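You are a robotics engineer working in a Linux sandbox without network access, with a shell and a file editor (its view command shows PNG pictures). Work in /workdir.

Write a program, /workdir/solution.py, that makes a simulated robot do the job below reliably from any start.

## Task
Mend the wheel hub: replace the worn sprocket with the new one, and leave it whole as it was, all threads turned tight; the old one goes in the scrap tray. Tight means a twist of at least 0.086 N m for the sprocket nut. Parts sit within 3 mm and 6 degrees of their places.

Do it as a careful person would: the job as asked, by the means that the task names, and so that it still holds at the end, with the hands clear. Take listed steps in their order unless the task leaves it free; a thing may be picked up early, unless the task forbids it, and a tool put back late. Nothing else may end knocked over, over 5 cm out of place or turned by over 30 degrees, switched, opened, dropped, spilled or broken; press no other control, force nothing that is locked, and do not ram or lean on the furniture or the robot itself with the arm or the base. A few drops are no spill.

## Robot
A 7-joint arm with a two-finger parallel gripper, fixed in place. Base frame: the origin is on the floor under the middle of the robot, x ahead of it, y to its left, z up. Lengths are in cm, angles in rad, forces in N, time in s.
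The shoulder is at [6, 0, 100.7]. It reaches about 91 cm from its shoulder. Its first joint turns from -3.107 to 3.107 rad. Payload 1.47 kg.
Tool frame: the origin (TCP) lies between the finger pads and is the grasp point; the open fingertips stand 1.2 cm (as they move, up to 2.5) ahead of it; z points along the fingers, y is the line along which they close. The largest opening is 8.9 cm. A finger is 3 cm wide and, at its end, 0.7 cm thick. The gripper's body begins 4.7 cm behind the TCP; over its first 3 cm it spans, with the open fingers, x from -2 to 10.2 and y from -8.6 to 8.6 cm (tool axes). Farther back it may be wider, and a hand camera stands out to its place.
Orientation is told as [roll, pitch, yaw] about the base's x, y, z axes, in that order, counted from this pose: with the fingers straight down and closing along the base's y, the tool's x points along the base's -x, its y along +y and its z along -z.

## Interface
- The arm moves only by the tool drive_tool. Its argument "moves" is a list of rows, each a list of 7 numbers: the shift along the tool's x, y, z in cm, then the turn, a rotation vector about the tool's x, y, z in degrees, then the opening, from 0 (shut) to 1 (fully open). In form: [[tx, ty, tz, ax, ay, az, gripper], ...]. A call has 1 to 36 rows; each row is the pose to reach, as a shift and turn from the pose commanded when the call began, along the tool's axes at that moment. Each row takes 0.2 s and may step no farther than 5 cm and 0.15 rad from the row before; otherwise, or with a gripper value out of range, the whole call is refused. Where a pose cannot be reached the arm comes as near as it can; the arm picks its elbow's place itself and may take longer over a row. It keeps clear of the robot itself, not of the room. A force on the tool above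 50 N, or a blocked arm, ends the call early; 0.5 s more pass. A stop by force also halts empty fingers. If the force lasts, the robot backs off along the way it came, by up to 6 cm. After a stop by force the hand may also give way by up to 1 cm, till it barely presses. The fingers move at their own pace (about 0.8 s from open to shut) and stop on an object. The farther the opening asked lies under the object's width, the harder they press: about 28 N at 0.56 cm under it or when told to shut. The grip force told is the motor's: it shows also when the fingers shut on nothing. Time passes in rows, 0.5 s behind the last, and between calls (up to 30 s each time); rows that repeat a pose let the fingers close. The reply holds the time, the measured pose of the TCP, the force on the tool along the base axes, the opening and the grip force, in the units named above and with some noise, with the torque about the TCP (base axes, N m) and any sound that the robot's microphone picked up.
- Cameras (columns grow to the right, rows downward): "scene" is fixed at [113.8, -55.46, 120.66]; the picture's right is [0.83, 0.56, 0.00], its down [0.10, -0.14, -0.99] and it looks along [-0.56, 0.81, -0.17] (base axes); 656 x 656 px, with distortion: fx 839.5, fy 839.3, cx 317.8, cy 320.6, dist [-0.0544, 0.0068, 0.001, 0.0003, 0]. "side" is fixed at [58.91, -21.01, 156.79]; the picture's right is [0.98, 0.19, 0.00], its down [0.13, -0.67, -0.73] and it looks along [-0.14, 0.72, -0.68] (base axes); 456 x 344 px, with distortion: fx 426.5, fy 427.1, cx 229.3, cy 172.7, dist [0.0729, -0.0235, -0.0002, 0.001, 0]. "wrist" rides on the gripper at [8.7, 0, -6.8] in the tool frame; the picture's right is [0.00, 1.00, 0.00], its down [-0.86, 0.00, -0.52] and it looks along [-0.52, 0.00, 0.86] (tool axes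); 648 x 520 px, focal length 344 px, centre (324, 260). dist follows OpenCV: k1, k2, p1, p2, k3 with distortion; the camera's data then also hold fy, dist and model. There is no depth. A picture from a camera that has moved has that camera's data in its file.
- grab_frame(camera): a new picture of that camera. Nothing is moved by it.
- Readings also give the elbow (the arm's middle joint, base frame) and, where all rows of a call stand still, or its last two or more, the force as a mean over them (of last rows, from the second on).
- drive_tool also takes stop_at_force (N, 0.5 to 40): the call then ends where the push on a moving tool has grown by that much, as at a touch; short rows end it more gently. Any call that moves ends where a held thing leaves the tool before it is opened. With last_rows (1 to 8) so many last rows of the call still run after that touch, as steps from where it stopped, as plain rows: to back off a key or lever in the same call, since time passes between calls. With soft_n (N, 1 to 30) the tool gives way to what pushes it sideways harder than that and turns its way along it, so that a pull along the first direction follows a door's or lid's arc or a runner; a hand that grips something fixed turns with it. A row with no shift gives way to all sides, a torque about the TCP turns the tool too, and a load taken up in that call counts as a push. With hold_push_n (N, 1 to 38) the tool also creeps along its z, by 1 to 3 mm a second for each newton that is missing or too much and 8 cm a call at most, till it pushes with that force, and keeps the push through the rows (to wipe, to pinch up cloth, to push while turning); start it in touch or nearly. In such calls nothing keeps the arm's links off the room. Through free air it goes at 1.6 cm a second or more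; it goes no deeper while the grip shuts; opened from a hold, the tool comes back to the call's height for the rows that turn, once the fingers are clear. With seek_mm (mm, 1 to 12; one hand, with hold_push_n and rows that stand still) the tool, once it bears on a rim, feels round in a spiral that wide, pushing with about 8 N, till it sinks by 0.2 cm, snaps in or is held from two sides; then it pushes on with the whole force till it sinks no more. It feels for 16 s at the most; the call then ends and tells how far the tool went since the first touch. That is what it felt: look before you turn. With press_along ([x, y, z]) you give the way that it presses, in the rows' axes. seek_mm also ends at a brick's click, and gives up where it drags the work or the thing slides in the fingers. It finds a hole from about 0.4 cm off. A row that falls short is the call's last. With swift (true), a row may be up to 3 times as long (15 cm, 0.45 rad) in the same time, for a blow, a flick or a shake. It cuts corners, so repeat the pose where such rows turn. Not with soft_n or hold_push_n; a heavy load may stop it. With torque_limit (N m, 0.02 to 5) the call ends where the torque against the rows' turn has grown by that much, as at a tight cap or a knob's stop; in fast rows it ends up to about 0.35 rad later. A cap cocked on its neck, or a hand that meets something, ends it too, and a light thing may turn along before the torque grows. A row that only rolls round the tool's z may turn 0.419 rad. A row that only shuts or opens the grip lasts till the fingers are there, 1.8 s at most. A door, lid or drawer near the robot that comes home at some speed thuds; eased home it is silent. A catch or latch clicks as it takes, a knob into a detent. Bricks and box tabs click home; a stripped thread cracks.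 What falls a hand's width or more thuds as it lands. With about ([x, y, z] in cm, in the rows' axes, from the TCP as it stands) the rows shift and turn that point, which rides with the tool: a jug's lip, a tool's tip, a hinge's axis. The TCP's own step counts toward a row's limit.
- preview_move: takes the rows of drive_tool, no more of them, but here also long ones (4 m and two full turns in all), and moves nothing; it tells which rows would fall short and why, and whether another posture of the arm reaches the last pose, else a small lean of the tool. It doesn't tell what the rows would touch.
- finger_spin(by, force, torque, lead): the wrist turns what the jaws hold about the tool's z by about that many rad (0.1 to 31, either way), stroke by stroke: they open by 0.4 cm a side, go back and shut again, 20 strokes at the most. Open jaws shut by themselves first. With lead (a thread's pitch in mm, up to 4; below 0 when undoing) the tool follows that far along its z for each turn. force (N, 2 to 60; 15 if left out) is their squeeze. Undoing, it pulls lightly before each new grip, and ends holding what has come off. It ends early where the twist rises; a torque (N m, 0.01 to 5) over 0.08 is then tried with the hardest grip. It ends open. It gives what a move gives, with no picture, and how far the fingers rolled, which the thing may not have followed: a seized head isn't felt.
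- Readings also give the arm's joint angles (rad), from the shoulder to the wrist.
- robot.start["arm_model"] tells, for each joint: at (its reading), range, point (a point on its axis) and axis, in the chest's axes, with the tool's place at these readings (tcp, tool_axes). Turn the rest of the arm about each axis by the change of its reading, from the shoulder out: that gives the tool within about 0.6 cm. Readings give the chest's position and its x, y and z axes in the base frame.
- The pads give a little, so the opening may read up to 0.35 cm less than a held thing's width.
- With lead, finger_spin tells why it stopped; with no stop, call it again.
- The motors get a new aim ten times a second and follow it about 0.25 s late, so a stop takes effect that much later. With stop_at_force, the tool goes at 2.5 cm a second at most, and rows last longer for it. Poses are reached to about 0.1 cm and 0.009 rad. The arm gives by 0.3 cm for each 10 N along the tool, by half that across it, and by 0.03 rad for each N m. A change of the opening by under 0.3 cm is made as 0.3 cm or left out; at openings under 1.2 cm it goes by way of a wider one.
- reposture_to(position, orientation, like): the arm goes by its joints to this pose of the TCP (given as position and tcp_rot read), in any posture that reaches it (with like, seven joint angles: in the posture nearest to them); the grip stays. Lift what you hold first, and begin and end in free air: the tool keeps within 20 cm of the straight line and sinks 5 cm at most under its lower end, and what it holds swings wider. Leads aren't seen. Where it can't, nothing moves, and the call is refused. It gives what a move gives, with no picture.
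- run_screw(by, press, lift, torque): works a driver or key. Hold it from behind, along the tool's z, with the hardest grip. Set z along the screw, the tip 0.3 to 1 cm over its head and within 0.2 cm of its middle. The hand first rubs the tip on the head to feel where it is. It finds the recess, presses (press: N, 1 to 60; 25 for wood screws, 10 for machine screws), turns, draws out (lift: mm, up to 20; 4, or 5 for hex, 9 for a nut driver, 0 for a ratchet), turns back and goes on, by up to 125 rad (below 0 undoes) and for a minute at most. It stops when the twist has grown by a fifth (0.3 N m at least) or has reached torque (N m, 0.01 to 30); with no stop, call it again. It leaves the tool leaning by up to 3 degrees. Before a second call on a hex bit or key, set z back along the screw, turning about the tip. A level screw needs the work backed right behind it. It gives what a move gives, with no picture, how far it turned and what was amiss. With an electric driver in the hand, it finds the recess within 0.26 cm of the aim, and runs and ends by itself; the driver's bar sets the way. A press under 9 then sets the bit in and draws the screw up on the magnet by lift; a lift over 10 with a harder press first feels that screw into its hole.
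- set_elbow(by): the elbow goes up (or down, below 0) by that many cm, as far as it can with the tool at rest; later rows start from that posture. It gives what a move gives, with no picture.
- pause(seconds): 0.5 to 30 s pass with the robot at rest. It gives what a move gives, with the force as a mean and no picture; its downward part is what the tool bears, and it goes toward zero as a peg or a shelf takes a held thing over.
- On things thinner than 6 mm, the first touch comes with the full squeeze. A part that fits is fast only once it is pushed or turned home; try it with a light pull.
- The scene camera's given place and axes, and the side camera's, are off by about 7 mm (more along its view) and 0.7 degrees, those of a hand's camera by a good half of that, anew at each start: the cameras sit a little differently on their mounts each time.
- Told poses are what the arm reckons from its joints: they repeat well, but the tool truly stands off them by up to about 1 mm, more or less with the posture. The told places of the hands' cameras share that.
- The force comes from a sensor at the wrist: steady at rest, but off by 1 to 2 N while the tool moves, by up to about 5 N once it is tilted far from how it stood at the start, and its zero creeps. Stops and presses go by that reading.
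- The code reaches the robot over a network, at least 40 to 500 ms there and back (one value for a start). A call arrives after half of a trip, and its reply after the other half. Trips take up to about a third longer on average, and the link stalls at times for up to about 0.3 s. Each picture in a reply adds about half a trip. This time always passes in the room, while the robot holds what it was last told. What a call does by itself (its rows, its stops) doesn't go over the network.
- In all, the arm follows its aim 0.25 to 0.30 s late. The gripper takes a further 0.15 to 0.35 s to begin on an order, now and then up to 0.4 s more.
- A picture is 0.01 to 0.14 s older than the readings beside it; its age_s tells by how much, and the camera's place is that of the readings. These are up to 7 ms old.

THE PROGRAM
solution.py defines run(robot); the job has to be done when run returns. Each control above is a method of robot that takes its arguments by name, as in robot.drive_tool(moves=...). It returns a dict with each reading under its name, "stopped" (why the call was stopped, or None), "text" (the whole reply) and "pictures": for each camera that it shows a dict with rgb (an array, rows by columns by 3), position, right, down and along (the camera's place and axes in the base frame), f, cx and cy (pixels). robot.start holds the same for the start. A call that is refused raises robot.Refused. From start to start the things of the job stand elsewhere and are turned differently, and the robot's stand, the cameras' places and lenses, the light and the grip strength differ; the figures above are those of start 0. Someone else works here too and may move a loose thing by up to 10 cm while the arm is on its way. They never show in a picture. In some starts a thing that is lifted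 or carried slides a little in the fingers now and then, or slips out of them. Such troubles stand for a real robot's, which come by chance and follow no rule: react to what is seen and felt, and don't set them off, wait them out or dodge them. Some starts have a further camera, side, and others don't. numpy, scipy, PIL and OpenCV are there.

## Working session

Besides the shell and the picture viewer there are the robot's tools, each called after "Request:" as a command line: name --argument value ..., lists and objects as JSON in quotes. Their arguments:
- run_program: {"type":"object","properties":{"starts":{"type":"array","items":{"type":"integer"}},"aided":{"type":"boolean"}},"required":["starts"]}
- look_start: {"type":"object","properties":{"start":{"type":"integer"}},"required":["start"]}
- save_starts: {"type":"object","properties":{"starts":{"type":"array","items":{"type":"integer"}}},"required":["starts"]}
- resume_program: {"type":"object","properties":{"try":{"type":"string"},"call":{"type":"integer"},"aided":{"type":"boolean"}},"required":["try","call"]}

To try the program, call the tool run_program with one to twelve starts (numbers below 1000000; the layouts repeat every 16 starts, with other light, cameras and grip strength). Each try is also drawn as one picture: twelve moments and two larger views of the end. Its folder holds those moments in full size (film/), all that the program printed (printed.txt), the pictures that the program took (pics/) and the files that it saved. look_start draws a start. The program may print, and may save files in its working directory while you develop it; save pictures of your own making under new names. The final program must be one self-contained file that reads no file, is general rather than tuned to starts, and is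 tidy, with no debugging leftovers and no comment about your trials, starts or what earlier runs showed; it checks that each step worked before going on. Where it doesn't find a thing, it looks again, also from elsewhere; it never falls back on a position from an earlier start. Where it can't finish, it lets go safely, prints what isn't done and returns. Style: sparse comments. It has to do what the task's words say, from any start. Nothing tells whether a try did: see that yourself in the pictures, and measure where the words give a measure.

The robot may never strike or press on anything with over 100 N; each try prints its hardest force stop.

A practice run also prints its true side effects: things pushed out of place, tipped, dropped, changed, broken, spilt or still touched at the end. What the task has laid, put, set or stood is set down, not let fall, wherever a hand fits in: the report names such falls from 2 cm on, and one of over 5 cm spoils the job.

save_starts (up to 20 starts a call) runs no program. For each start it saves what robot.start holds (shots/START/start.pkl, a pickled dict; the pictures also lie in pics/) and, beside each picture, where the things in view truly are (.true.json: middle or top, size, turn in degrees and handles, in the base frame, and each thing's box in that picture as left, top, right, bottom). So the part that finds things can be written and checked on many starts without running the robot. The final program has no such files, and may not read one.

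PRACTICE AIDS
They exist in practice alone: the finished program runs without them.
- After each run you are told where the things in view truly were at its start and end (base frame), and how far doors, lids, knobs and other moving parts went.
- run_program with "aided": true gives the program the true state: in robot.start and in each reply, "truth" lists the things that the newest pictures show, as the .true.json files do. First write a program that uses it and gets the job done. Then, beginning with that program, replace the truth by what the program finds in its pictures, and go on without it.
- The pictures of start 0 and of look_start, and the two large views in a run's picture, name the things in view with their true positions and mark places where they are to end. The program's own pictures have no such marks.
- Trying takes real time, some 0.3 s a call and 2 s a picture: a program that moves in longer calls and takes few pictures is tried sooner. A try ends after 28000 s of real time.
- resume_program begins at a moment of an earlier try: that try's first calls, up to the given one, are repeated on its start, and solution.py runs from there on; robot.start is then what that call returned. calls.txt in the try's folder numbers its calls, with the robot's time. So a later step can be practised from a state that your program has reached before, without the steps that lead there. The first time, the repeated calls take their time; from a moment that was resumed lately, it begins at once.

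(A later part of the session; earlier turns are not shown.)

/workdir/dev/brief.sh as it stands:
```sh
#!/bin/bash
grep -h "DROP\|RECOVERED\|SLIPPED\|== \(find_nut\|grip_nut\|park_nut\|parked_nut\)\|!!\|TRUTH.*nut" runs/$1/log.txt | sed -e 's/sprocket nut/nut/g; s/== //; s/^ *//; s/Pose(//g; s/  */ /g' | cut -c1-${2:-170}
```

```bash
cd /workdir; dev/brief.sh 015_start214 140 | grep -v "^parked_nut (.) -> None" | head -90
```

```text
TRUTH new sprocket [49.1, 50.6, 81.5] y0.0 t0; nut [58.9, 25.8, 90.3] y-45.0 t0; nut [54.8, 29.9, 90.3] y-45.0 t0; nut [50.7, 25.8, 90.3] y-
DROP 1 [63.768 18.192 80.003] 13
TRUTH nut [77.6, 8.1, 80.5] y122.0 t0
find_nut (2, ()) -> [77.599 8.096 80.563], yaw 30.0, tilt 0.0)
grip_nut ([77.599 8.096 80.563], yaw 30.0, tilt 0.0), [77.478 8.082 82.84 ], yaw 90.0, tilt 177.1)) -> [-0.019 0.037 2.272]
park_nut (2, 0.01) -> None
TRUTH nut [66.4, 12.7, 80.5] y27.0 t0
parked_nut (2) -> [66.422 12.612 80.503], yaw -4.1, tilt 0.0)
grip_nut ([66.422 12.612 80.503], yaw -4.1, tilt 0.0), [66.422 12.612 82.783], yaw -4.1, tilt 180.0)) -> [-0.016 -0.03 2.297]
TRUTH nut [66.4, 12.6, 80.5] y26.0 t0
RECOVERED 1
DROP 2 [62.162 16.063 80.003] 13
TRUTH nut [79.1, 19.2, 80.8] y145.0 t103
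find_nut (2, ()) -> [79.144 19.164 80.798], yaw -36.5, tilt 103.1)
grip_nut ([79.144 19.164 80.798], yaw -36.5, tilt 103.1), [78.338 19.315 83.006], yaw 143.0, tilt 169.1)) -> [-0.464 0.042 2.324]
park_nut (2, 1.08) -> None
TRUTH nut [65.7, 12.6, 80.5] y-156.0 t0
parked_nut (2) -> [65.692 12.522 80.503], yaw -6.9, tilt 0.0)
grip_nut ([65.692 12.522 80.503], yaw -6.9, tilt 0.0), [65.692 12.522 82.783], yaw -6.9, tilt 180.0)) -> [ 0. -0.006 2.247]
RECOVERED 2
DROP 3 [65.109 18.178 80.003] 13
TRUTH nut [75.9, 5.2, 80.5] y124.0 t0
find_nut (2, ()) -> [75.911 5.105 80.578], yaw 31.4, tilt 0.0)
grip_nut ([75.911 5.105 80.578], yaw 31.4, tilt 0.0), [75.911 5.105 82.858], yaw 91.4, tilt 180.0)) -> [0.025 0.006 2.272]
RECOVERED 3
DROP 4 [72.218 13.316 80.003] 5.569204225457449
TRUTH nut [80.2, 14.1, 80.5] y147.0 t180
find_nut (2, ()) -> [80.228 14.06 80.583], yaw 174.5, tilt 180.0)
grip_nut ([80.228 14.06 80.583], yaw 174.5, tilt 180.0), [79.301 14.115 82.888], yaw 174.4, tilt 168.6)) -> [-0.405 0.022 2.455]
park_nut (2, 1.08) -> None
TRUTH nut [66.2, 12.2, 80.8] y-66.0 t103
find_nut (2, ()) -> [66.151 12.113 80.798], yaw -163.6, tilt 103.1)
grip_nut ([66.151 12.113 80.798], yaw -163.6, tilt 103.1), [66.583 12.24 82.578], yaw 16.4, tilt 180.0)) -> [-0.436 0.021 1.75 ]
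park_nut (2, 1.08) -> None
TRUTH nut [65.3, 12.4, 80.5] y-111.0 t0
parked_nut (2) -> [65.307 12.352 80.503], yaw 36.9, tilt 0.0)
grip_nut ([65.307 12.352 80.503], yaw 36.9, tilt 0.0), [65.307 12.352 82.783], yaw 36.9, tilt 180.0)) -> [-0.078 0.03 2.257]
RECOVERED 4
DROP 5 [65.589 17.777 80.003] 13
TRUTH nut [74.1, 22.2, 80.8] y-29.0 t103
find_nut (2, ()) -> [74.058 22.126 80.768], yaw 151.4, tilt 103.1)
grip_nut ([74.058 22.126 80.768], yaw 151.4, tilt 103.1), [74.384 21.888 82.621], yaw -28.6, tilt 178.3)) -> [-0.485 -0.01 1.862]
park_nut (2, 1.08) -> None
TRUTH nut [65.2, 12.4, 80.5] y-165.0 t0
parked_nut (2) -> [65.172 12.402 80.503], yaw 44.0, tilt 0.0)
grip_nut ([65.172 12.402 80.503], yaw 44.0, tilt 0.0), [65.172 12.402 82.783], yaw 44.0, tilt 180.0)) -> [ 0.007 -0.017 2.317]
TRUTH nut [65.2, 12.4, 80.6] y-166.0 t0
RECOVERED 5
DROP 6 [64.586 18.06 80.003] 13
TRUTH nut [88.1, 3.6, 80.5] y44.0 t180
find_nut (2, ()) -> [88.094 3.52 80.588], yaw -164.0, tilt 180.0)
grip_nut ([88.094 3.52 80.588], yaw -164.0, tilt 180.0), [87.384 3.595 83.239], yaw 17.8, tilt 151.9)) -> [-0.628 -0.096 2.715]
!! park_nut (2,) Slipped()
!! take_nut (2,) Slipped()
SLIPPED
TRUTH nut [55.4, 38.1, 80.5] y-93.0 t0
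find_nut (2, ()) -> [55.408 38.052 80.568], yaw -3.1, tilt 0.0)
grip_nut ([55.408 38.052 80.568], yaw -3.1, tilt 0.0), [55.408 38.052 82.848], yaw 56.9, tilt 180.0)) -> None
find_nut (2, ([55.408 38.052 80.568])) -> [55.373 38.037 80.553], yaw -1.4, tilt 0.0)
grip_nut ([55.373 38.037 80.553], yaw -1.4, tilt 0.0), [55.562 38.347 82.805], yaw 58.6, tilt 171.4)) -> [0.044 0.019 2.58 ]
park_nut (2, -0.15) -> None
TRUTH nut [66.5, 12.7, 80.5] y-138.0 t0
parked_nut (2) -> [66.457 12.617 80.503], yaw 12.0, tilt 0.0)
grip_nut ([66.457 12.617 80.503], yaw 12.0, tilt 0.0), [66.457 12.617 82.783], yaw 12.0, tilt 180.0)) -> [ 0.035 -0.007 2.278]
park_nut (2) -> None
parked_nut (2) -> [66.507 12.612 80.503], yaw 56.0, tilt 0.0)
```

```bash
cd /workdir; dev/brief.sh 015_start215 130 | grep -v "^parked_nut (.) -> None\|^grip_nut.*\]$" | head -48; grep -A200 "== parked_nut" runs/015_start214/log.txt | tail -48 | grep -v "TRUTH\|spot_" | sed -e "s/{'stop_at_force': \([0-9.]*\)}/feel\1/" | cut -c1-170
```

```text
TRUTH new sprocket [49.1, 50.6, 81.5] y0.0 t0; nut [58.9, 25.8, 90.3] y-45.0 t0; nut [54.8, 29.9, 90.3] y-45.0 t0; nut [50.7, 25.8
DROP 1 [65.028 15.336 80.036] 5.3246690329038024
TRUTH nut [67.7, 15.7, 80.5] y-135.0 t0
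find_nut (2, ()) -> [67.759 15.65 80.551], yaw 16.0, tilt 0.0)
RECOVERED 1
DROP 2 [66.416 9.063 80.036] 6.650503782260133
TRUTH nut [69.6, 9.6, 80.5] y-5.0 t180
find_nut (2, ()) -> [69.699 9.519 80.601], yaw -153.0, tilt 180.0)
park_nut (2, 1.08) -> None
TRUTH nut [64.1, 10.9, 80.5] y-23.0 t180
find_nut (2, ()) -> [64.168 10.881 80.581], yaw -173.5, tilt 180.0)
park_nut (2, 1.08) -> None
TRUTH nut [63.5, 10.6, 80.5] y-21.0 t180
find_nut (2, ()) -> [63.598 10.541 80.601], yaw -172.1, tilt 180.0)
park_nut (2, 1.08) -> None
TRUTH nut [63.7, 10.5, 80.5] y-18.0 t180
find_nut (2, ()) -> [63.753 10.431 80.601], yaw -168.4, tilt 180.0)
park_nut (2, 1.08) -> None
TRUTH nut [63.6, 10.5, 80.5] y-21.0 t180
find_nut (2, ()) -> [63.743 10.406 80.631], yaw -172.1, tilt 180.0)
park_nut (2, 1.08) -> None
TRUTH nut [63.8, 10.6, 80.5] y-21.0 t180
find_nut (2, ()) -> [63.838 10.531 80.616], yaw -171.9, tilt 180.0)
park_nut (2, 1.08) -> None
TRUTH nut [63.8, 10.4, 80.5] y-21.0 t180
find_nut (2, ()) -> [63.903 10.296 80.601], yaw -168.4, tilt 180.0)
park_nut (2, 1.08) -> None
TRUTH nut [64.0, 10.6, 80.5] y-20.0 t180
find_nut (2, ()) -> [64.088 10.581 80.601], yaw -172.1, tilt 180.0)
park_nut (2, 1.08) -> None
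TRUTH nut [63.5, 10.5, 80.5] y-19.0 t180
find_nut (2, ()) -> [63.568 10.471 80.566], yaw -168.1, tilt 180.0)
park_nut (2, 1.08) -> None
TRUTH nut [63.9, 10.6, 80.5] y-24.0 t180
find_nut (2, ()) -> [63.933 10.541 80.581], yaw -172.9, tilt 180.0)
park_nut (2, 1.08) -> None
find_nut (2, ()) -> [63.958 10.581 80.601], yaw -172.9, tilt 180.0)
park_nut (2, 1.08) -> None
TRUTH nut [64.0, 10.4, 80.5] y-17.0 t180
find_nut (2, ()) -> [64.098 10.336 80.631], yaw -168.0, tilt 180.0)
park_nut (2, 1.08) -> None
!! take_nut (2,) Stuck("a nut can't be picked up")
try: job.take_nut(k); log('RECOVERED', n)
 508 PIC#120 find_sprocket/lookouts/look_at/look
 509 travel/travel/reach/move t=1000.8 p=[49.17, 50.46, 91.77] r=[-0.001, 0.0, -2.274] F=[0.4, 0.1, -0.7] Tz=0.01 w=8.87 j7=0.312    
 510 PIC#121 f/find_sprocket/look_at/look
         fit_sprocket (Pose([49.145 50.57  81.848], yaw -0.1, tilt 0.3), 0.80)
     == find_sprocket (new) -> Pose([49.145 50.57  81.848], yaw -0.1, tilt 0.3)
 511 travel/travel/rise/move t=1002.3 p=[49.14, 50.53, 95.32] r=[-0.002, 0.002, -2.272] F=[0.6, -0.3, -0.8] Tz=0.0 w=8.87 j7=0.284    
 512 travel/travel/reach/move t=1004.4 p=[49.09, 50.58, 95.24] r=[0.002, 0.0, -1.571] F=[0.6, -0.2, -0.8] Tz=0.01 w=8.87 j7=-0.389    
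 513 travel/travel/reach/move t=1006.1 p=[49.21, 50.55, 85.05] r=[0.002, 0.0, -1.573] F=[0.2, -0.4, -0.3] Tz=0.01 w=8.87 j7=-0.321    
 514 PIC#122 f/pick_sprocket/grip_sprocket/look
         fit_sprocket (Pose([49.139 50.532 81.808], yaw 89.9, tilt 0.0), 0.80)
 515 pick_sprocket/grip_sprocket/reach/move t=1007.3 p=[49.13, 50.51, 83.84] r=[0.002, 0.002, -1.573] F=[0.5, 0.0, -0.4] Tz=0.01 w=8.87 j7=-0.314    
 516 f/pick_sprocket/grip_sprocket/move t=1010.4 p=[49.16, 50.49, 82.41] r=[0.002, 0.0, -1.573] F=[0.6, -0.8, 0.8] Tz=0.03 w=8.87 j7=-0.311 feel3   STOP stopped in row 12
 517 pick_sprocket/grip_sprocket/shift/move t=1011.6 p=[49.14, 50.49, 82.52] r=[0.002, 0.002, -1.573] F=[0.4, -0.2, -0.1] Tz=0.01 w=8.87 j7=-0.311    
 518 pick_sprocket/grip_sprocket/grasp/jaws t=1014.0 p=[49.13, 50.51, 82.69] r=[0.002, 0.002, -1.571] F=[-0.09, -0.25, 1.72] Tz=0.04 w=8.28 j7=-0.312    
 519 pick_sprocket/turn_on_rest/shift/move t=1016.1 p=[49.14, 50.5, 83.58] r=[0.002, 0.002, -1.573] F=[0.6, -0.1, -5.8] Tz=0.01 w=8.28 j7=-0.316    
 520 f/pick_sprocket/turn_on_rest/move t=1018.1 p=[49.09, 50.57, 83.57] r=[0.0, -0.005, -2.351] F=[0.3, -0.2, -5.7] Tz=0.0 w=8.28 j7=0.426    
 521 turn_on_rest/lower/shift/move t=1021.5 p=[49.11, 50.6, 82.68] r=[0.002, 0.002, -2.36] F=[0.5, 0.4, -4.8] Tz=0.01 w=8.28 j7=0.442 feel4   STOP stopped in row 14: TOUC
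 522 f/pick_sprocket/jaws t=1023.9 p=[49.12, 50.55, 82.7] r=[0.002, 0.002, -2.36] F=[0.25, -0.05, -1.2] Tz=0.01 w=8.87 j7=0.442    
 523 f/pick_sprocket/shift/move t=1025.8 p=[49.09, 50.57, 86.72] r=[0.002, 0.002, -2.36] F=[0.7, -0.1, -0.5] Tz=0.01 w=8.87 j7=0.421    
 524 travel/travel/reach/move t=1027.8 p=[49.18, 50.64, 101.88] r=[0.002, 0.016, -2.274] F=[0.6, -0.1, -0.1] Tz=0.01 w=8.87 j7=0.211    
 525 PIC#123 find_sprocket/lookouts/look_at/look
 526 travel/travel/reach/move t=1029.8 p=[49.09, 50.58, 91.72] r=[0.0, 0.0, -2.274] F=[0.3, 0.2, -0.5] Tz=0.01 w=8.87 j7=0.307    
 527 PIC#124 f/find_sprocket/look_at/look
         fit_sprocket (Pose([49.107 50.576 81.836], yaw 44.7, tilt 0.2), 0.80)
     == find_sprocket (new) -> Pose([49.107 50.576 81.836], yaw 44.7, tilt 0.2)
 528 travel/travel/reach/move t=1031.5 p=[49.2, 50.57, 85.02] r=[0.003, -0.004, -2.36] F=[0.5, 0.2, -0.6] Tz=0.01 w=8.87 j7=0.417    
 529 PIC#125 f/pick_sprocket/grip_sprocket/look
         fit_sprocket (Pose([49.101 50.563 81.812], yaw 44.7, tilt 0.1), 0.82)
 530 pick_sprocket/grip_sprocket/reach/move t=1032.8 p=[49.1, 50.56, 83.78] r=[0.0, -0.002, -2.358] F=[0.2, -0.3, -1.4] Tz=0.0 w=8.87 j7=0.422    
 531 f/pick_sprocket/grip_sprocket/move t=1036.0 p=[49.1, 50.51, 82.06] r=[0.0, 0.0, -2.358] F=[0.5, 0.0, -0.6] Tz=0.01 w=8.87 j7=0.438 feel3   
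 532 pick_sprocket/grip_sprocket/grasp/jaws t=1038.5 p=[49.08, 50.55, 82.14] r=[0.0, 0.0, -2.362] F=[0.76, 0.93, 0.23] Tz=0.01 w=8.25 j7=0.442    
 533 f/pick_sprocket/shift/move t=1041.7 p=[49.05, 50.52, 84.33] r=[0.0, -0.002, -2.362] F=[0.2, -0.1, -6.1] Tz=0.0 w=8.25 j7=0.429 feel15   
     == pick_sprocket (new) -> None
 534 PIC#126 f/held_sprocket/look
         fit_sprocket (Pose([49.029 50.5   83.997], yaw 44.6, tilt 0.1), 0.62)
         fit_sprocket (Pose([49.017 50.427 84.119], yaw 44.7, tilt 4.0), 0.27)
         fit_sprocket (Pose([49.029 50.5   83.997], yaw 44.6, tilt 0.1), 0.63)
     == held_sprocket () -> Pose([-0.029 -0.     0.333], yaw 0.0, tilt 179.9)
 535 lower/shift/move t=1047.3 p=[49.12, 50.55, 82.15] r=[0.0, -0.002, -2.362] F=[0.8, 0.1, -6.0] Tz=0.0 w=8.25 j7=0.436 feel4   
 536 lower/shift/move t=1048.8 p=[49.07, 50.58, 82.15] r=[0.0, 0.0, -2.362] F=[1.1, 0.2, -4.8] Tz=0.0 w=8.25 j7=0.436 feel4   STOP stopped in row 4: TOUCH
 537 jaws t=1051.2 p=[49.07, 50.58, 82.15] r=[0.0, 0.0, -2.362] F=[0.62, -0.14, -0.99] Tz=0.01 w=8.87 j7=0.436    
 538 rise/move t=1053.5 p=[49.06, 50.52, 101.78] r=[-0.003, 0.024, -2.36] F=[0.7, 0.2, -0.8] Tz=0.0 w=8.87 j7=0.304    
wall 1481.1878533363342 cpu 36.770389889 hub Pose([54.795 25.773 89.803], yaw 44.9, tilt 0.0) parking [array([59.029,  8.793, 80.003]), array([62.944, 10.286, 80.003]), a
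```

```bash
cd /workdir; ls; ls dev; cat dev/build.sh; cat dev/p1_vision.py
```

```text
dev
pics
runs
shots
solution.py
start0
base.py
brief.sh
build.sh
final.py
final_old.py
harness.py
lib.py
mont.py
n2.py
nutset.py
p1_vision.py
p2_nuts.py
p3_scene.py
p4_arm.py
p5_job.py
rect.py
shots.py
show.sh
t_bench.py
t_cal.py
t_cal2.py
t_cal3.py
t_find.py
t_nut.py
t_nut2.py
t_shape.py
t_x.py
x_drop.py
x_rec.py
#!/bin/bash
cd /workdir
cat dev/p1_vision.py dev/p2_nuts.py dev/p3_scene.py dev/p4_arm.py dev/p5_job.py > dev/final.py
if [ "$1" = final ]; then cp dev/final.py solution.py; else cat dev/final.py dev/harness.py $1 > solution.py; fi
python3 -c "import ast;ast.parse(open('solution.py').read())" && wc -l dev/final.py
"""Replace the worn sprocket on a wheel hub: nuts off, sprockets swapped, nuts on and tight."""
from functools import cached_property
from itertools import combinations, product

import cv2
import numpy as np
from scipy.optimize import least_squares
from scipy.spatial.transform import Rotation

# Part sizes in cm. A sprocket's frame lies in the middle of its top face, its windows on the axes.
THICK, BORE, ROOT, TIP, WEB = 0.6, 2.88, 7.0, 7.9, 8.25
HUB_HEIGHT, STUD_CIRCLE, STUD, PITCH = 9.8, 4.1, 0.9, 0.125
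RACK_HEIGHT = 1.2
NUT_HEIGHT, NUT_HOLE, NUT_FLATS, FLANGE, FLANGE_THICK = 1.0, 0.4, 1.3, 0.85, 0.15
CROSSWISE = (0, 2, 1, 3)
TRAY_SIZE, TRAY_RIM, TRAY_FLOOR = 20.0, 3.0, 0.4

# The hand: shut fingertips stand FINGERTIP ahead of the TCP, which is NUT_GRASP above a held nut's middle.
FINGERTIP, FINGER_WIDTH, NUT_GRASP = 2.43, 3.0, 2.3
HAND = np.array([*product((-1.5, -0.5, 0.5, 1.5), (-2.2, -1.5, 1.5, 2.2), (2.3, 0)), *product((-2, 2), (-6, 0, 6), (-4.7, -8)),
                 *product((-4, 4), (-5, 0, 5), (-9, -14, -20)), *product((6, 10.2), (-3, 3), (-4.7, -9))])
FINGERS_SHOW = 0.6
OPEN, AROUND_NUT, ON_SPROCKET, SHUT = 1.0, 0.35, 0.8, 0.0
SNUG, TIGHT = 0.11, 0.15
TIPPING = 1.08
SHOULDER, ARM_LENGTH, WRIST_BACK, WRIST_ASIDE = np.array([6.0, 0.0, 100.7]), 63.9, 24.7, 7.6
REST = np.diag([-1.0, 1.0, -1.0])
UP = np.array([0.0, 0.0, 1.0])


class Stuck(Exception):
    pass


class Slipped(Exception):
    pass


def turn(vector):
    return Rotation.from_rotvec(vector).as_matrix()


def wrap(angle, period=2 * np.pi):
    return (angle + period / 2) % period - period / 2


def heading(angle):
    return np.stack([np.cos(angle), np.sin(angle), np.zeros_like(angle)], -1)


def ramp(x, low, high):
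    return np.clip((x - low) / (high - low), 0, 1)


def merit(match):
    return match[0]


class Pose:
    def __init__(self, p, R):
        self.p, self.R = np.array(p, float), np.array(R, float)

    def __mul__(self, other):
        return Pose(self.apply(other.p), self.R @ other.R)

    def apply(self, points):
        return np.asarray(points) @ self.R.T + self.p

    def inverse(self):
        return Pose(-self.p @ self.R, self.R.T)

    def nudged(self, step):
        return self * Pose(step[:3], turn(step[3:6]))

    @property
    def yaw(self):
        return np.arctan2(self.R[1, 0], self.R[0, 0])

    @property
    def tilt(self):
        return np.arccos(min(1.0, abs(self.R[2, 2])))


def level(p, yaw):
    return Pose(p, turn(yaw * UP))


class View:
    """A picture with its camera. Colours are log ratios against the surroundings' cast."""

    def __init__(self, picture, mount=np.zeros(6), cast=None):
        axes = np.array([picture[k] for k in ("right", "down", "along")], float).T
        self.told = Pose(picture["position"], Rotation.from_matrix(axes).as_matrix())
        self.camera = self.told.nudged(mount)
        self.focal = np.array([picture["f"], picture.get("fy", picture["f"])])
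        self.centre = np.array([picture["cx"], picture["cy"]]) - 0.5
        self.dist = picture.get("dist", np.zeros(5))
        self.rgb = np.asarray(picture["rgb"], np.float32)
        logs = np.log(cv2.GaussianBlur(self.rgb, (0, 0), 0.7) + 8)
        chroma = logs[..., :2] - logs[..., 1:]
        self.cast = np.median(chroma.reshape(-1, 2), 0) if cast is None else cast
        self.chroma = chroma - self.cast

    @cached_property
    def edges(self):
        """For each pixel the edge's direction as a doubled angle, of length 0 to 1 by its contrast."""
        logs = cv2.GaussianBlur(np.log(self.rgb + 12), (0, 0), 0.5)
        grey = logs.mean(2, keepdims=True)
        layers = np.dstack([grey, 2 * cv2.GaussianBlur(logs - grey, (0, 0), 0.8)])
        dx, dy = cv2.Sobel(layers, -1, 1, 0) / 8, cv2.Sobel(layers, -1, 0, 1) / 8
        xx, yy, xy = (cv2.GaussianBlur(np.sum(a * b, 2), (0, 0), 0.6) for a, b in ((dx, dx), (dy, dy), (dx, dy)))
        return cv2.GaussianBlur(np.dstack([yy - xx, -2 * xy]) / (xx + yy + 0.03 ** 2)[..., None], (0, 0), 0.8)

    def project(self, points, camera=None):
        q = (camera or self.camera).inverse().apply(points)
        depth = np.maximum(q[..., 2], 1e-3)
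        x, y = np.clip(q[..., 0] / depth, -2, 2), np.clip(q[..., 1] / depth, -2, 2)
        k1, k2, p1, p2, k3 = self.dist
        r = np.minimum(x * x + y * y, 1.0)
        gain = 1 + r * (k1 + r * (k2 + r * k3))
        bent = [x * gain + 2 * p1 * x * y + p2 * (r + 2 * x * x), y * gain + p1 * (r + 2 * y * y) + 2 * p2 * x * y]
        return np.stack(bent, -1) * self.focal + self.centre

    def sees(self, uv, margin=0):
        return np.all((uv >= margin) & (uv <= np.array(self.rgb.shape[1::-1]) - 1 - margin), -1)

    def paint(self, name):
        u, w = self.chroma[..., 0], self.chroma[..., 1]
        if name == "worn":
            return ramp(u, 0.07, 0.15) * ramp(u, 0.6, 0.45) * ramp(w - u, 0.12, 0.02) * ramp(w, -0.06, 0.02)
        if name == "new":
            return ramp(w, 0.14, 0.26) * ramp(w - u, 0.06, 0.16)
        if name == "grey":
            return ramp(np.maximum(u, w), 0.12, 0.05) * ramp(-u - w, 0.45, 0.25)
        return ramp(-u - w, 0.25, 0.45)

    def plan(self, image, frame, half, scale):
        """The image laid onto the frame's xy plane, with the mask of what the camera sees of it."""
        steps = np.arange(-round(half * scale), round(half * scale) + 1) / scale
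        x, y = np.meshgrid(steps, steps)
        uv = self.project(frame.apply(np.stack([x, y, 0 * x], -1)))
        return sample(image, uv), self.sees(uv)


def sample(image, uv):
    uv = uv.astype(np.float32)
    return cv2.remap(np.asarray(image, np.float32), uv[..., 0], uv[..., 1], cv2.INTER_LINEAR, borderMode=cv2.BORDER_REPLICATE)


def correlate(image, kernel):
    return cv2.filter2D(np.asarray(image, np.float32), -1, np.asarray(kernel, np.float32), borderType=cv2.BORDER_CONSTANT)


def peak(score, frame, scale):
    row, column = np.unravel_index(np.argmax(score), score.shape)
    return frame.apply((np.array([column, row, 0]) - np.array([1, 1, 0]) * (len(score) // 2)) / scale)


def disc_grid(radius, scale):
    steps = np.arange(-int(radius * scale), int(radius * scale) + 1) / scale
    return np.meshgrid(steps, steps)


def window_outline(t):
    radial = 5.29 + np.cos(t) - 0.08 * np.cos(2 * t) + 0.1 * np.cos(3 * t)
    sideways = 2.68 * np.sin(t) + 0.1 * np.sin(2 * t) + 0.19 * np.sin(3 * t)
    return np.stack([radial, sideways, 0 * t], -1)


def sprocket_edges(bare):
    """Points on the rims of the openings, with normals that point into them."""
    t = (np.arange(32) + 0.5) * np.pi / 16
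    rim = window_outline(t)
    inward = np.cross(UP, window_outline(t + 1e-3) - rim)
    inward /= np.linalg.norm(inward, axis=1, keepdims=True)
    points, normals = [], []
    for k in range(4):
        quarter = turn(k * np.pi / 2 * UP)
        points.append(rim @ quarter.T)
        normals.append(inward @ quarter.T)
    if bare:
        ring = heading(np.arange(48) * np.pi / 24)
        points.append(BORE * ring)
        normals.append(-ring)
    return np.vstack(points), np.vstack(normals)


def match_sprocket(view, name, frame, half, scale=3.0, turns=12):
    """Best score and pose of a sprocket that lies in the frame's plane."""
    paint, seen = view.plan(cv2.GaussianBlur(view.paint(name), (0, 0), 1.0), frame, half, scale)
    paint = paint * seen
    x, y = disc_grid(10, scale)
    radius, best = np.hypot(x, y), (-1.0, None)
    for yaw in np.arange(turns) * np.pi / 2 / turns:
        off = wrap(np.arctan2(y, x) - yaw, np.pi / 2)
        window = ((radius * np.cos(off) - 5.2) / 1.05) ** 2 + (radius * np.sin(off) / 2.4) ** 2 < 1
        solid = (radius > BORE) & (radius < ROOT) & ~window
        around = (radius > TIP + 0.2) & (radius < 10)
        kernel = solid / solid.sum() - sum(m / m.sum() for m in (window, radius < BORE - 0.3, around)) / 3
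        score = correlate(paint, kernel)
        if score.max() > best[0]:
            best = (float(score.max()), Pose(peak(score, frame, scale), frame.R @ turn(yaw * UP)))
    return best


def trace_edges(view, pose, bare, reach):
    """Model points on the sprocket's silhouette, and where the picture has them along their normals."""
    points, normals = sprocket_edges(bare)
    eye = pose.inverse().apply(view.camera.p)
    wall_shows = np.sum(normals * (eye - points), 1) > 0
    points = points - THICK * np.outer(wall_shows, UP)
    uv = view.project(pose.apply(points))
    tangent = view.project(pose.apply(points + 0.01 * np.cross(UP, normals))) - uv
    across = tangent[:, ::-1] * [1, -1] / np.linalg.norm(tangent, axis=1, keepdims=True)
    outward = view.project(pose.apply(points + 0.01 * normals)) - uv
    across *= np.sign(np.sum(across * outward, 1))[:, None]
    pixels = max(2.5, reach * view.focal[0] / np.linalg.norm(eye))
    steps = np.arange(-int(2 * pixels) - 8, int(2 * pixels) + 9) / 2
    lines = uv[:, None] + steps[:, None] * across[:, None]
    chroma = sample(view.chroma, lines)
    own = np.median(sample(view.chroma, view.project(pose.apply(solid_spots()))[None])[0], 0)
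    unlike = np.minimum(np.linalg.norm(chroma - own, axis=2) / np.linalg.norm(own), 1.0)
    rise = np.zeros_like(unlike)
    rise[:, 4:-4] = (unlike[:, 8:] + unlike[:, 6:-2] - unlike[:, 2:-6] - unlike[:, :-8]) / 2
    rise[:, np.abs(steps) > pixels] = 0
    rough = np.argmax(rise, 1)
    colours = sample(view.rgb, lines)
    slope = np.zeros_like(unlike)
    slope[:, 1:-1] = np.linalg.norm(colours[:, 2:] - colours[:, :-2], axis=2)
    near = np.abs(np.arange(len(steps)) - rough[:, None]) <= 3
    crest = np.argmax(slope * near, 1)
    weight = slope ** 2 * (np.abs(np.arange(len(steps)) - crest[:, None]) <= 2) + 1e-9
    found = uv + across * (weight @ steps / weight.sum(1))[:, None]
    good = (rise.max(1) > 0.3) & view.sees(uv, 6)
    return points[good], found[good], across[good]


def solid_spots():
    angles = np.arange(24) * np.pi / 12
    return np.vstack([6.65 * heading(angles), 5.6 * heading(np.pi / 4 + np.arange(4) * np.pi / 2)])


def edge_errors(view, pose, edges, camera=None):
    points, found, across = edges
    return np.sum((view.project(pose.apply(points), camera) - found) * across, 1)


def fit_sprocket(view, pose, bare, reach=0.7, firm=(0, 0, 0, 1, 1, 0)):
    """The pose that fits the edges, and the share of them that agree. firm holds axes near the guess."""
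    guess, step, share = pose, np.zeros(6), 0.0
    for span, softness in ((reach, 2.0), (reach * 0.6, 1.0), (0.25, 0.6), (0.12, 0.4)):
        edges = trace_edges(view, pose, bare, span)
        if len(edges[0]) < 20:
            return pose, 0.0
        step = least_squares(lambda s: np.r_[robust(edge_errors(view, guess.nudged(s), edges), softness), s * firm],
                             step, x_scale=[1, 1, 1, 0.1, 0.1, 0.1]).x
        pose = guess.nudged(step)
        share = np.sum(np.abs(edge_errors(view, pose, edges)) < 0.8) / len(sprocket_edges(bare)[0])
    return pose, share


def robust(errors, softness):
    return np.sign(errors) * softness * np.sqrt(np.log1p((errors / softness) ** 2))


def calibrate(views, poses):
    """The hand camera's mounting error and the hub's pose, from views of the sprocket on it."""
    edges = [trace_edges(view, pose, False, 0.12) for view, pose in zip(views, poses)]

    def errors(x, softness):
        hub = poses[0].nudged(x[6:])
        misses = [edge_errors(v, hub, e, v.told.nudged(x[:6])) for v, e in zip(views, edges)]
        return np.r_[robust(np.concatenate(misses), softness), x[:3] * 3, x[3:6] * 150, hub.R[:2, 2] * 1000]

    x = np.zeros(12)
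    for softness in (20.0, 2.0, 0.7):
        x = least_squares(errors, x, args=(softness,), x_scale=[1, 1, 1, 0.05, 0.05, 0.05] * 2).x
    return x[:6], poses[0].nudged(x[6:]), float(np.median(np.abs(errors(x, 100.0))))


def camera_offset(pictures, tools):
    """By how much the hand camera's told places stand off the tool's readings, along the base axes."""
    axes = np.vstack([np.c_[tool.R, np.eye(3)] for tool in tools])
    spans = np.concatenate([picture["position"] - tool.p for picture, tool in zip(pictures, tools)])
    return np.linalg.lstsq(axes, spans, rcond=None)[0][3:]
```

```bash
cd /workdir; cat dev/p2_nuts.py dev/p3_scene.py dev/p4_arm.py
```

```text
def nut_model():
    """Points on a nut's edges with short strokes along them. Its frame lies in its middle, the flange below, a flat on x."""
    t = (np.arange(30) + 0.5) * np.pi / 15 - np.pi / 6
    ring, flat = heading(t), heading(t - wrap(t, np.pi / 3))
    hexagon = ring * NUT_FLATS / 2 / np.sum(ring * flat, 1, keepdims=True)
    top, neck = NUT_HEIGHT / 2, FLANGE_THICK - NUT_HEIGHT / 2
    loops = [(hexagon, flat, top), (hexagon, flat, neck), (FLANGE * ring, ring, neck), (FLANGE * ring, ring, -top),
             (NUT_HOLE * ring, ring, top), (NUT_HOLE * ring, ring, -top)]
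    points = [loop + z * UP for loop, _, z in loops]
    strokes = [np.cross(UP, normal) * np.linalg.norm(loop[1] - loop[0]) for loop, normal, _ in loops]
    for z in np.linspace(neck, top, 11)[1::2]:
        points.append(NUT_FLATS / np.sqrt(3) * heading(np.pi / 6 + np.arange(6) * np.pi / 3) + z * UP)
        strokes.append(np.tile((top - neck) / 5 * UP, (6, 1)))
    return np.vstack(points), np.vstack(strokes)


NUT_POINTS, NUT_STROKES = nut_model()
STANDING = [turn(yaw * UP) for yaw in np.arange(4) * np.pi / 12]
RESTING = STANDING + [R @ REST for R in STANDING] + [turn(yaw * UP) @ turn([0, 1.8, 0]) for yaw in np.arange(24) * np.pi / 12]


def visible_edges(eye):
    x, y, z = np.moveaxis(NUT_POINTS[:, None] + np.outer(np.arange(0.1, 2, 0.1), eye / np.linalg.norm(eye)), 2, 0)
    in_hexagon = np.maximum(np.abs(x), np.abs(x) / 2 + np.abs(y) * np.sqrt(0.75)) < NUT_FLATS / 2 - 0.01
    in_flange = (np.hypot(x, y) < FLANGE - 0.01) & (z < FLANGE_THICK - NUT_HEIGHT / 2 - 0.01)
    return ~np.any((np.abs(z) < NUT_HEIGHT / 2 - 0.01) & (in_hexagon | in_flange), 1)


def nut_scores(view, pose, shifts):
    """How well the picture's edges follow those of a nut at the pose, for each shift of it."""
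    shown = visible_edges(pose.inverse().apply(view.camera.p))
    uv = view.project(pose.apply(NUT_POINTS[shown]))
    strokes = (view.project(pose.apply(NUT_POINTS[shown] + NUT_STROKES[shown])) - uv) @ [1, 1j]
    wanted = strokes ** 2 / (np.abs(strokes) + 1e-9) / (np.abs(strokes).sum() + 1e-9)
    middles = view.project(pose.p + shifts)
    edges = sample(view.edges, (middles - view.project(pose.p))[:, None] + uv)
    return (edges[..., 0] @ wanted.real + edges[..., 1] @ wanted.imag) * view.sees(middles, 8)


def lattice(half, step, depths=(0,), ray=UP):
    x, y = disc_grid(half + 1e-6, 1 / step)
    return np.vstack([np.c_[x.ravel(), y.ravel(), 0 * x.ravel()] + depth * ray / ray[2] for depth in depths])


def match_nut(views, point, half, turns=RESTING, depth=0.0):
    """Best score and pose of a nut whose middle is up to half beside the point, and up to depth along the first view's ray."""
    def best(pose, shifts):
        scores = np.mean([nut_scores(view, pose, shifts) for view in views], 0)
        return float(scores.max()), Pose(pose.p + shifts[np.argmax(scores)], pose.R)

    def polish(pose):
        for step in (0.08, 0.05, 0.03, 0.015):
            shifts = lattice(step, step, (-step, 0, step) if depth else (0,))
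            score, pose = max((best(Pose(pose.p, turn(a * step * UP) @ pose.R), shifts) for a in (0, -1.2, 1.2)), key=merit)
        return score, pose

    shifts = lattice(half, 0.1, np.arange(-depth, depth + 0.01, 0.25), views[0].camera.p - point)
    rough = sorted((best(Pose(point, R), shifts) for R in turns), key=merit)
    return max((polish(pose) for _, pose in rough[-8:]), key=merit)


def new_specks(view, before, frame, half, scale=10.0):
    """Places in the frame's plane where the view has grey detail that an earlier view from the same spot lacks, plainest first."""
    (now, seen), (then, seen_then) = (v.plan(np.log(cv2.GaussianBlur(v.rgb, (0, 0), 0.7) + 12), frame, half, scale) for v in (view, before))
    now -= cv2.GaussianBlur(np.clip(now - then, -0.2, 0.2), (0, 0), 2 * scale)
    leeway = np.ones((3, 3))
    change = np.maximum(now - cv2.dilate(then, leeway), cv2.erode(then, leeway) - now).max(2)
    detail = view.paint("grey") * ramp(np.linalg.norm(view.edges, axis=2), 0.1, 0.4)
    detail[int(FINGERS_SHOW * len(detail)):] = 0
    news = ramp(change, 0.04, 0.2) * view.plan(detail, frame, half, scale)[0] * seen * seen_then
    news = cv2.GaussianBlur(news, (0, 0), 0.5 * scale) - cv2.GaussianBlur(news, (0, 0), 1.5 * scale)
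    specks = []
    while news.max() > 0.15 and len(specks) < 30:
        specks.append(peak(news, frame, scale))
        row, column = np.unravel_index(np.argmax(news), news.shape)
        cv2.circle(news, (int(column), int(row)), int(1.5 * scale), 0, -1)
    return specks


def match_tray(view, frame, half, scale=4.0):
    """Score and pose of the tray whose rim lies in the frame's plane."""
    evidence, seen = view.plan(2 * view.paint("blue") - 1, frame, half + 15, scale)
    evidence *= seen
    x, y = disc_grid(17, scale)
    pull = 1e-3 * np.hypot(*disc_grid(half + 15, scale))
    best = (-1.0, None)
    for yaw in np.radians(np.arange(-45, 45, 3)):
        spot = (x + 1j * y) * np.exp(-1j * yaw)
        out = np.maximum(np.abs(spot.real), np.abs(spot.imag)) - TRAY_SIZE / 2
        kernel = ((out < 0) - 1.0 * ((out > 0) & (out < 2))) / (TRAY_SIZE * scale) ** 2
        score = correlate(evidence, kernel) - pull
        if score.max() > best[0]:
            best = (float(score.max()), Pose(peak(score, frame, scale), frame.R @ turn(yaw * UP)))
    return best


def bare_bench(views, frame, half, hidden, scale=2.0):
    """Distance to the nearest spot that isn't bare bench. Bare bench is grey, and its grain agrees between views."""
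    def smooth(image, cm):
        return cv2.GaussianBlur(image, (0, 0), cm * scale)

    layers = []
    for view in views:
        grey, seen = view.plan(cv2.GaussianBlur(np.log(view.rgb.mean(2) + 8), (0, 0), 1.5), frame, half, scale)
        tint, _ = view.plan(np.linalg.norm(view.chroma, axis=2), frame, half, scale)
        grain = np.clip(grey - smooth(grey, 1.0), -0.06, 0.06) * seen
        layers.append((view.camera.p, grain, seen & (smooth(tint, 0.5) < 0.2)))
    agreement = 1.0 * (np.hypot(*disc_grid(half, scale)) < hidden)
    for (here, a, plain_a), (there, b, plain_b) in combinations(layers, 2):
        if np.linalg.norm(here - there) > 5:
            match = smooth(a * b, 1.5) / np.sqrt(smooth(a * a, 1.5) * smooth(b * b, 1.5) + 1e-10)
            agreement = np.maximum(agreement, match * plain_a * plain_b)
    return cv2.distanceTransform(np.pad(agreement > 0.7, 1).astype(np.uint8), cv2.DIST_L2, 5)[1:-1, 1:-1] / scale


def azimuth(point):
    return np.arctan2(point[1] - SHOULDER[1], point[0] - SHOULDER[0])


def apart(a, b):
    return float(np.hypot(a[0] - b[0], a[1] - b[1]))


def at_height(point, z):
    return np.array([point[0], point[1], z])


def downward(point, facing=None, pitch=0.0):
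    """The tool with its fingers down and its camera toward facing, by default away from the robot."""
    facing = azimuth(point) if facing is None else facing
    return Pose(point, turn((facing + np.pi) * UP) @ turn([0, pitch, 0]) @ REST)


def backed(tool, distance):
    return Pose(tool.apply([0, 0, -distance]), tool.R)


def leaning(pose):
    """The rotation vector that leans a plumb tool into the pose."""
    return np.cross(-UP, pose.R[:, 2]) / np.sinc(pose.tilt / np.pi)


def wrist_roll(pose):
    return wrap(Pose(pose.p, turn(-leaning(pose)) @ pose.R).yaw - azimuth(pose.p))


def eased(pose, pitch_only=False):
    """The pose, leaned outward as far as the arm's length asks for."""
    outward = heading(azimuth(pose.p))
    axis = np.cross(outward, UP)
    if pitch_only:
        axis = pose.R[:, 1] * np.sign(pose.R[:, 1] @ axis)
    for lean in np.arange(0, 0.8, 0.01):
        R = turn(lean * axis) @ pose.R
        aside = outward - (outward @ R[:, 2]) * R[:, 2]
        if np.linalg.norm(pose.p - WRIST_BACK * R[:, 2] - WRIST_ASIDE * aside / np.linalg.norm(aside) - SHOULDER) < ARM_LENGTH:
            break
    return Pose(pose.p, R)


class Arm:
    def __init__(self, robot):
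        self.robot = robot
        self.mount, self.camera_offset, self.cast = np.zeros(6), np.zeros(3), None
        self.opening, self.held = OPEN, None
        self.read(robot.start)

    def read(self, reply):
        self.pose = self.aim = Pose(reply["position"], Rotation.from_euler("xyz", reply["tcp_rot"]).as_matrix() @ REST)
        self.width, self.last_joint = reply["grip_width"], reply["joint angles"][6]
        return reply

    def drive(self, poses, **options):
        steps = [self.aim.inverse() * pose for pose in poses]
        rows = [[*s.p.tolist(), *Rotation.from_matrix(s.R).as_rotvec(degrees=True).tolist(), self.opening] for s in steps]
        reply = self.read(self.robot.drive_tool(moves=rows, **options))
        if not reply["stopped"] and np.linalg.norm(poses[-1].p - self.pose.p) < 0.2:
            miss = self.pose.inverse() * poses[-1]
            self.aim = self.pose.nudged(np.r_[miss.p, Rotation.from_matrix(miss.R).as_rotvec()] * 0.6)
        if self.held and (self.width < 0.9 * self.held - 0.3 or "left the" in (reply["stopped"] or "")):
            self.held = None
            raise Slipped
        return reply

    def move(self, goal, step=3.0, feel=None):
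        """Goes straight to the goal, or with feel to a touch of that many newtons. Tells whether it was stopped."""
        start = self.aim
        roll = wrap(wrist_roll(start) + self.last_joint) - self.last_joint
        swing = wrist_roll(goal) - roll + wrap(azimuth(goal.p) - azimuth(start.p))
        first, last, count = leaning(start), leaning(goal), 1
        while True:
            path = [eased(Pose(start.p + t * (goal.p - start.p), turn(first + t * (last - first)) @ turn(t * swing * UP) @ turn(-first) @ start.R))
                    for t in np.arange(1, count + 1) / count]
            strides = [Rotation.from_matrix(a.R.T @ b.R).magnitude() for a, b in zip([start] + path, path)]
            needed = max(np.linalg.norm(goal.p - start.p) / step, count * max(strides) / 0.135, abs(swing) / 0.135)
            if needed <= count or count > 300:
                break
            count = int(needed) + 1
        options = {"stop_at_force": feel} if feel else {}
        for part in np.array_split(path, int(max(count / 34, abs(swing) / 2.4)) + 1):
            if self.drive([*part, part[-1]], **options)["stopped"]:
                return True
            if np.linalg.norm(self.pose.p - part[-1].p) > 0.3:
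                break
        return False

    def reach(self, goal, within=0.4, step=3.0):
        for _ in range(5):
            if self.move(goal, step):
                raise Stuck("something is in the arm's way")
            miss = self.pose.p - goal.p
            if np.hypot(*miss[:2]) < within and abs(miss[2]) < max(within, 0.1):
                return
        if np.linalg.norm(miss) > 0.4:
            raise Stuck("the arm can't get to where it has to")

    def shift(self, offset, step=3.0, feel=None):
        return self.move(Pose(self.aim.p + offset, self.aim.R), step, feel)

    def lower(self, z, feel=3.0, step=0.1):
        return self.shift((z - self.aim.p[2]) * UP, step, feel)

    def rise(self, z):
        self.move(Pose(at_height(self.aim.p, max(z, self.aim.p[2])), self.aim.R))

    def travel(self, goal, over):
        """Up, across at a height of at least over, and down."""
        if apart(self.pose.p, goal.p) > 1 or abs(wrap(self.pose.yaw - goal.yaw)) > 0.2:
            if self.pose.p[2] < over - 0.3:
                self.rise(over)
            if goal.p[2] < over - 0.3:
                self.reach(Pose(at_height(goal.p, over), goal.R), 1.0)
        self.reach(goal)

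    def swing_to(self, goal):
        goal = eased(goal)
        like = [float(azimuth(goal.p)), 0.2, 0.0, 1.5, 0.0, 1.4, float(-wrist_roll(goal))]
        orientation = Rotation.from_matrix(goal.R @ REST).as_euler("xyz").tolist()
        self.read(self.robot.reposture_to(position=goal.p.tolist(), orientation=orientation, like=like))

    def jaws(self, opening):
        self.opening, self.held = opening, None
        self.drive([self.aim] * 7)
        return self.width

    def grasp(self, opening, least, most):
        if least < self.jaws(opening) < most:
            self.held = self.width
        return self.held is not None

    def seek(self, force):
        self.drive([self.aim] * 3, hold_push_n=force, seek_mm=3)

    def spin(self, angle, torque):
        """Turns the nut between the jaws. Tells how far, and why it stopped."""
        self.opening, self.held = AROUND_NUT, None
        reply = self.read(self.robot.finger_spin(by=angle, torque=torque, lead=float(np.sign(angle)) * PITCH * 10))
        return abs(reply.get("fingers rolled", 0.0)), reply["stopped"] or ""

    def picture(self):
        picture = self.robot.grab_frame(camera="wrist")["pictures"]["wrist"]
        return {**picture, "position": picture["position"] - self.camera_offset}

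    def look(self):
        return View(self.picture(), self.mount, self.cast)
```

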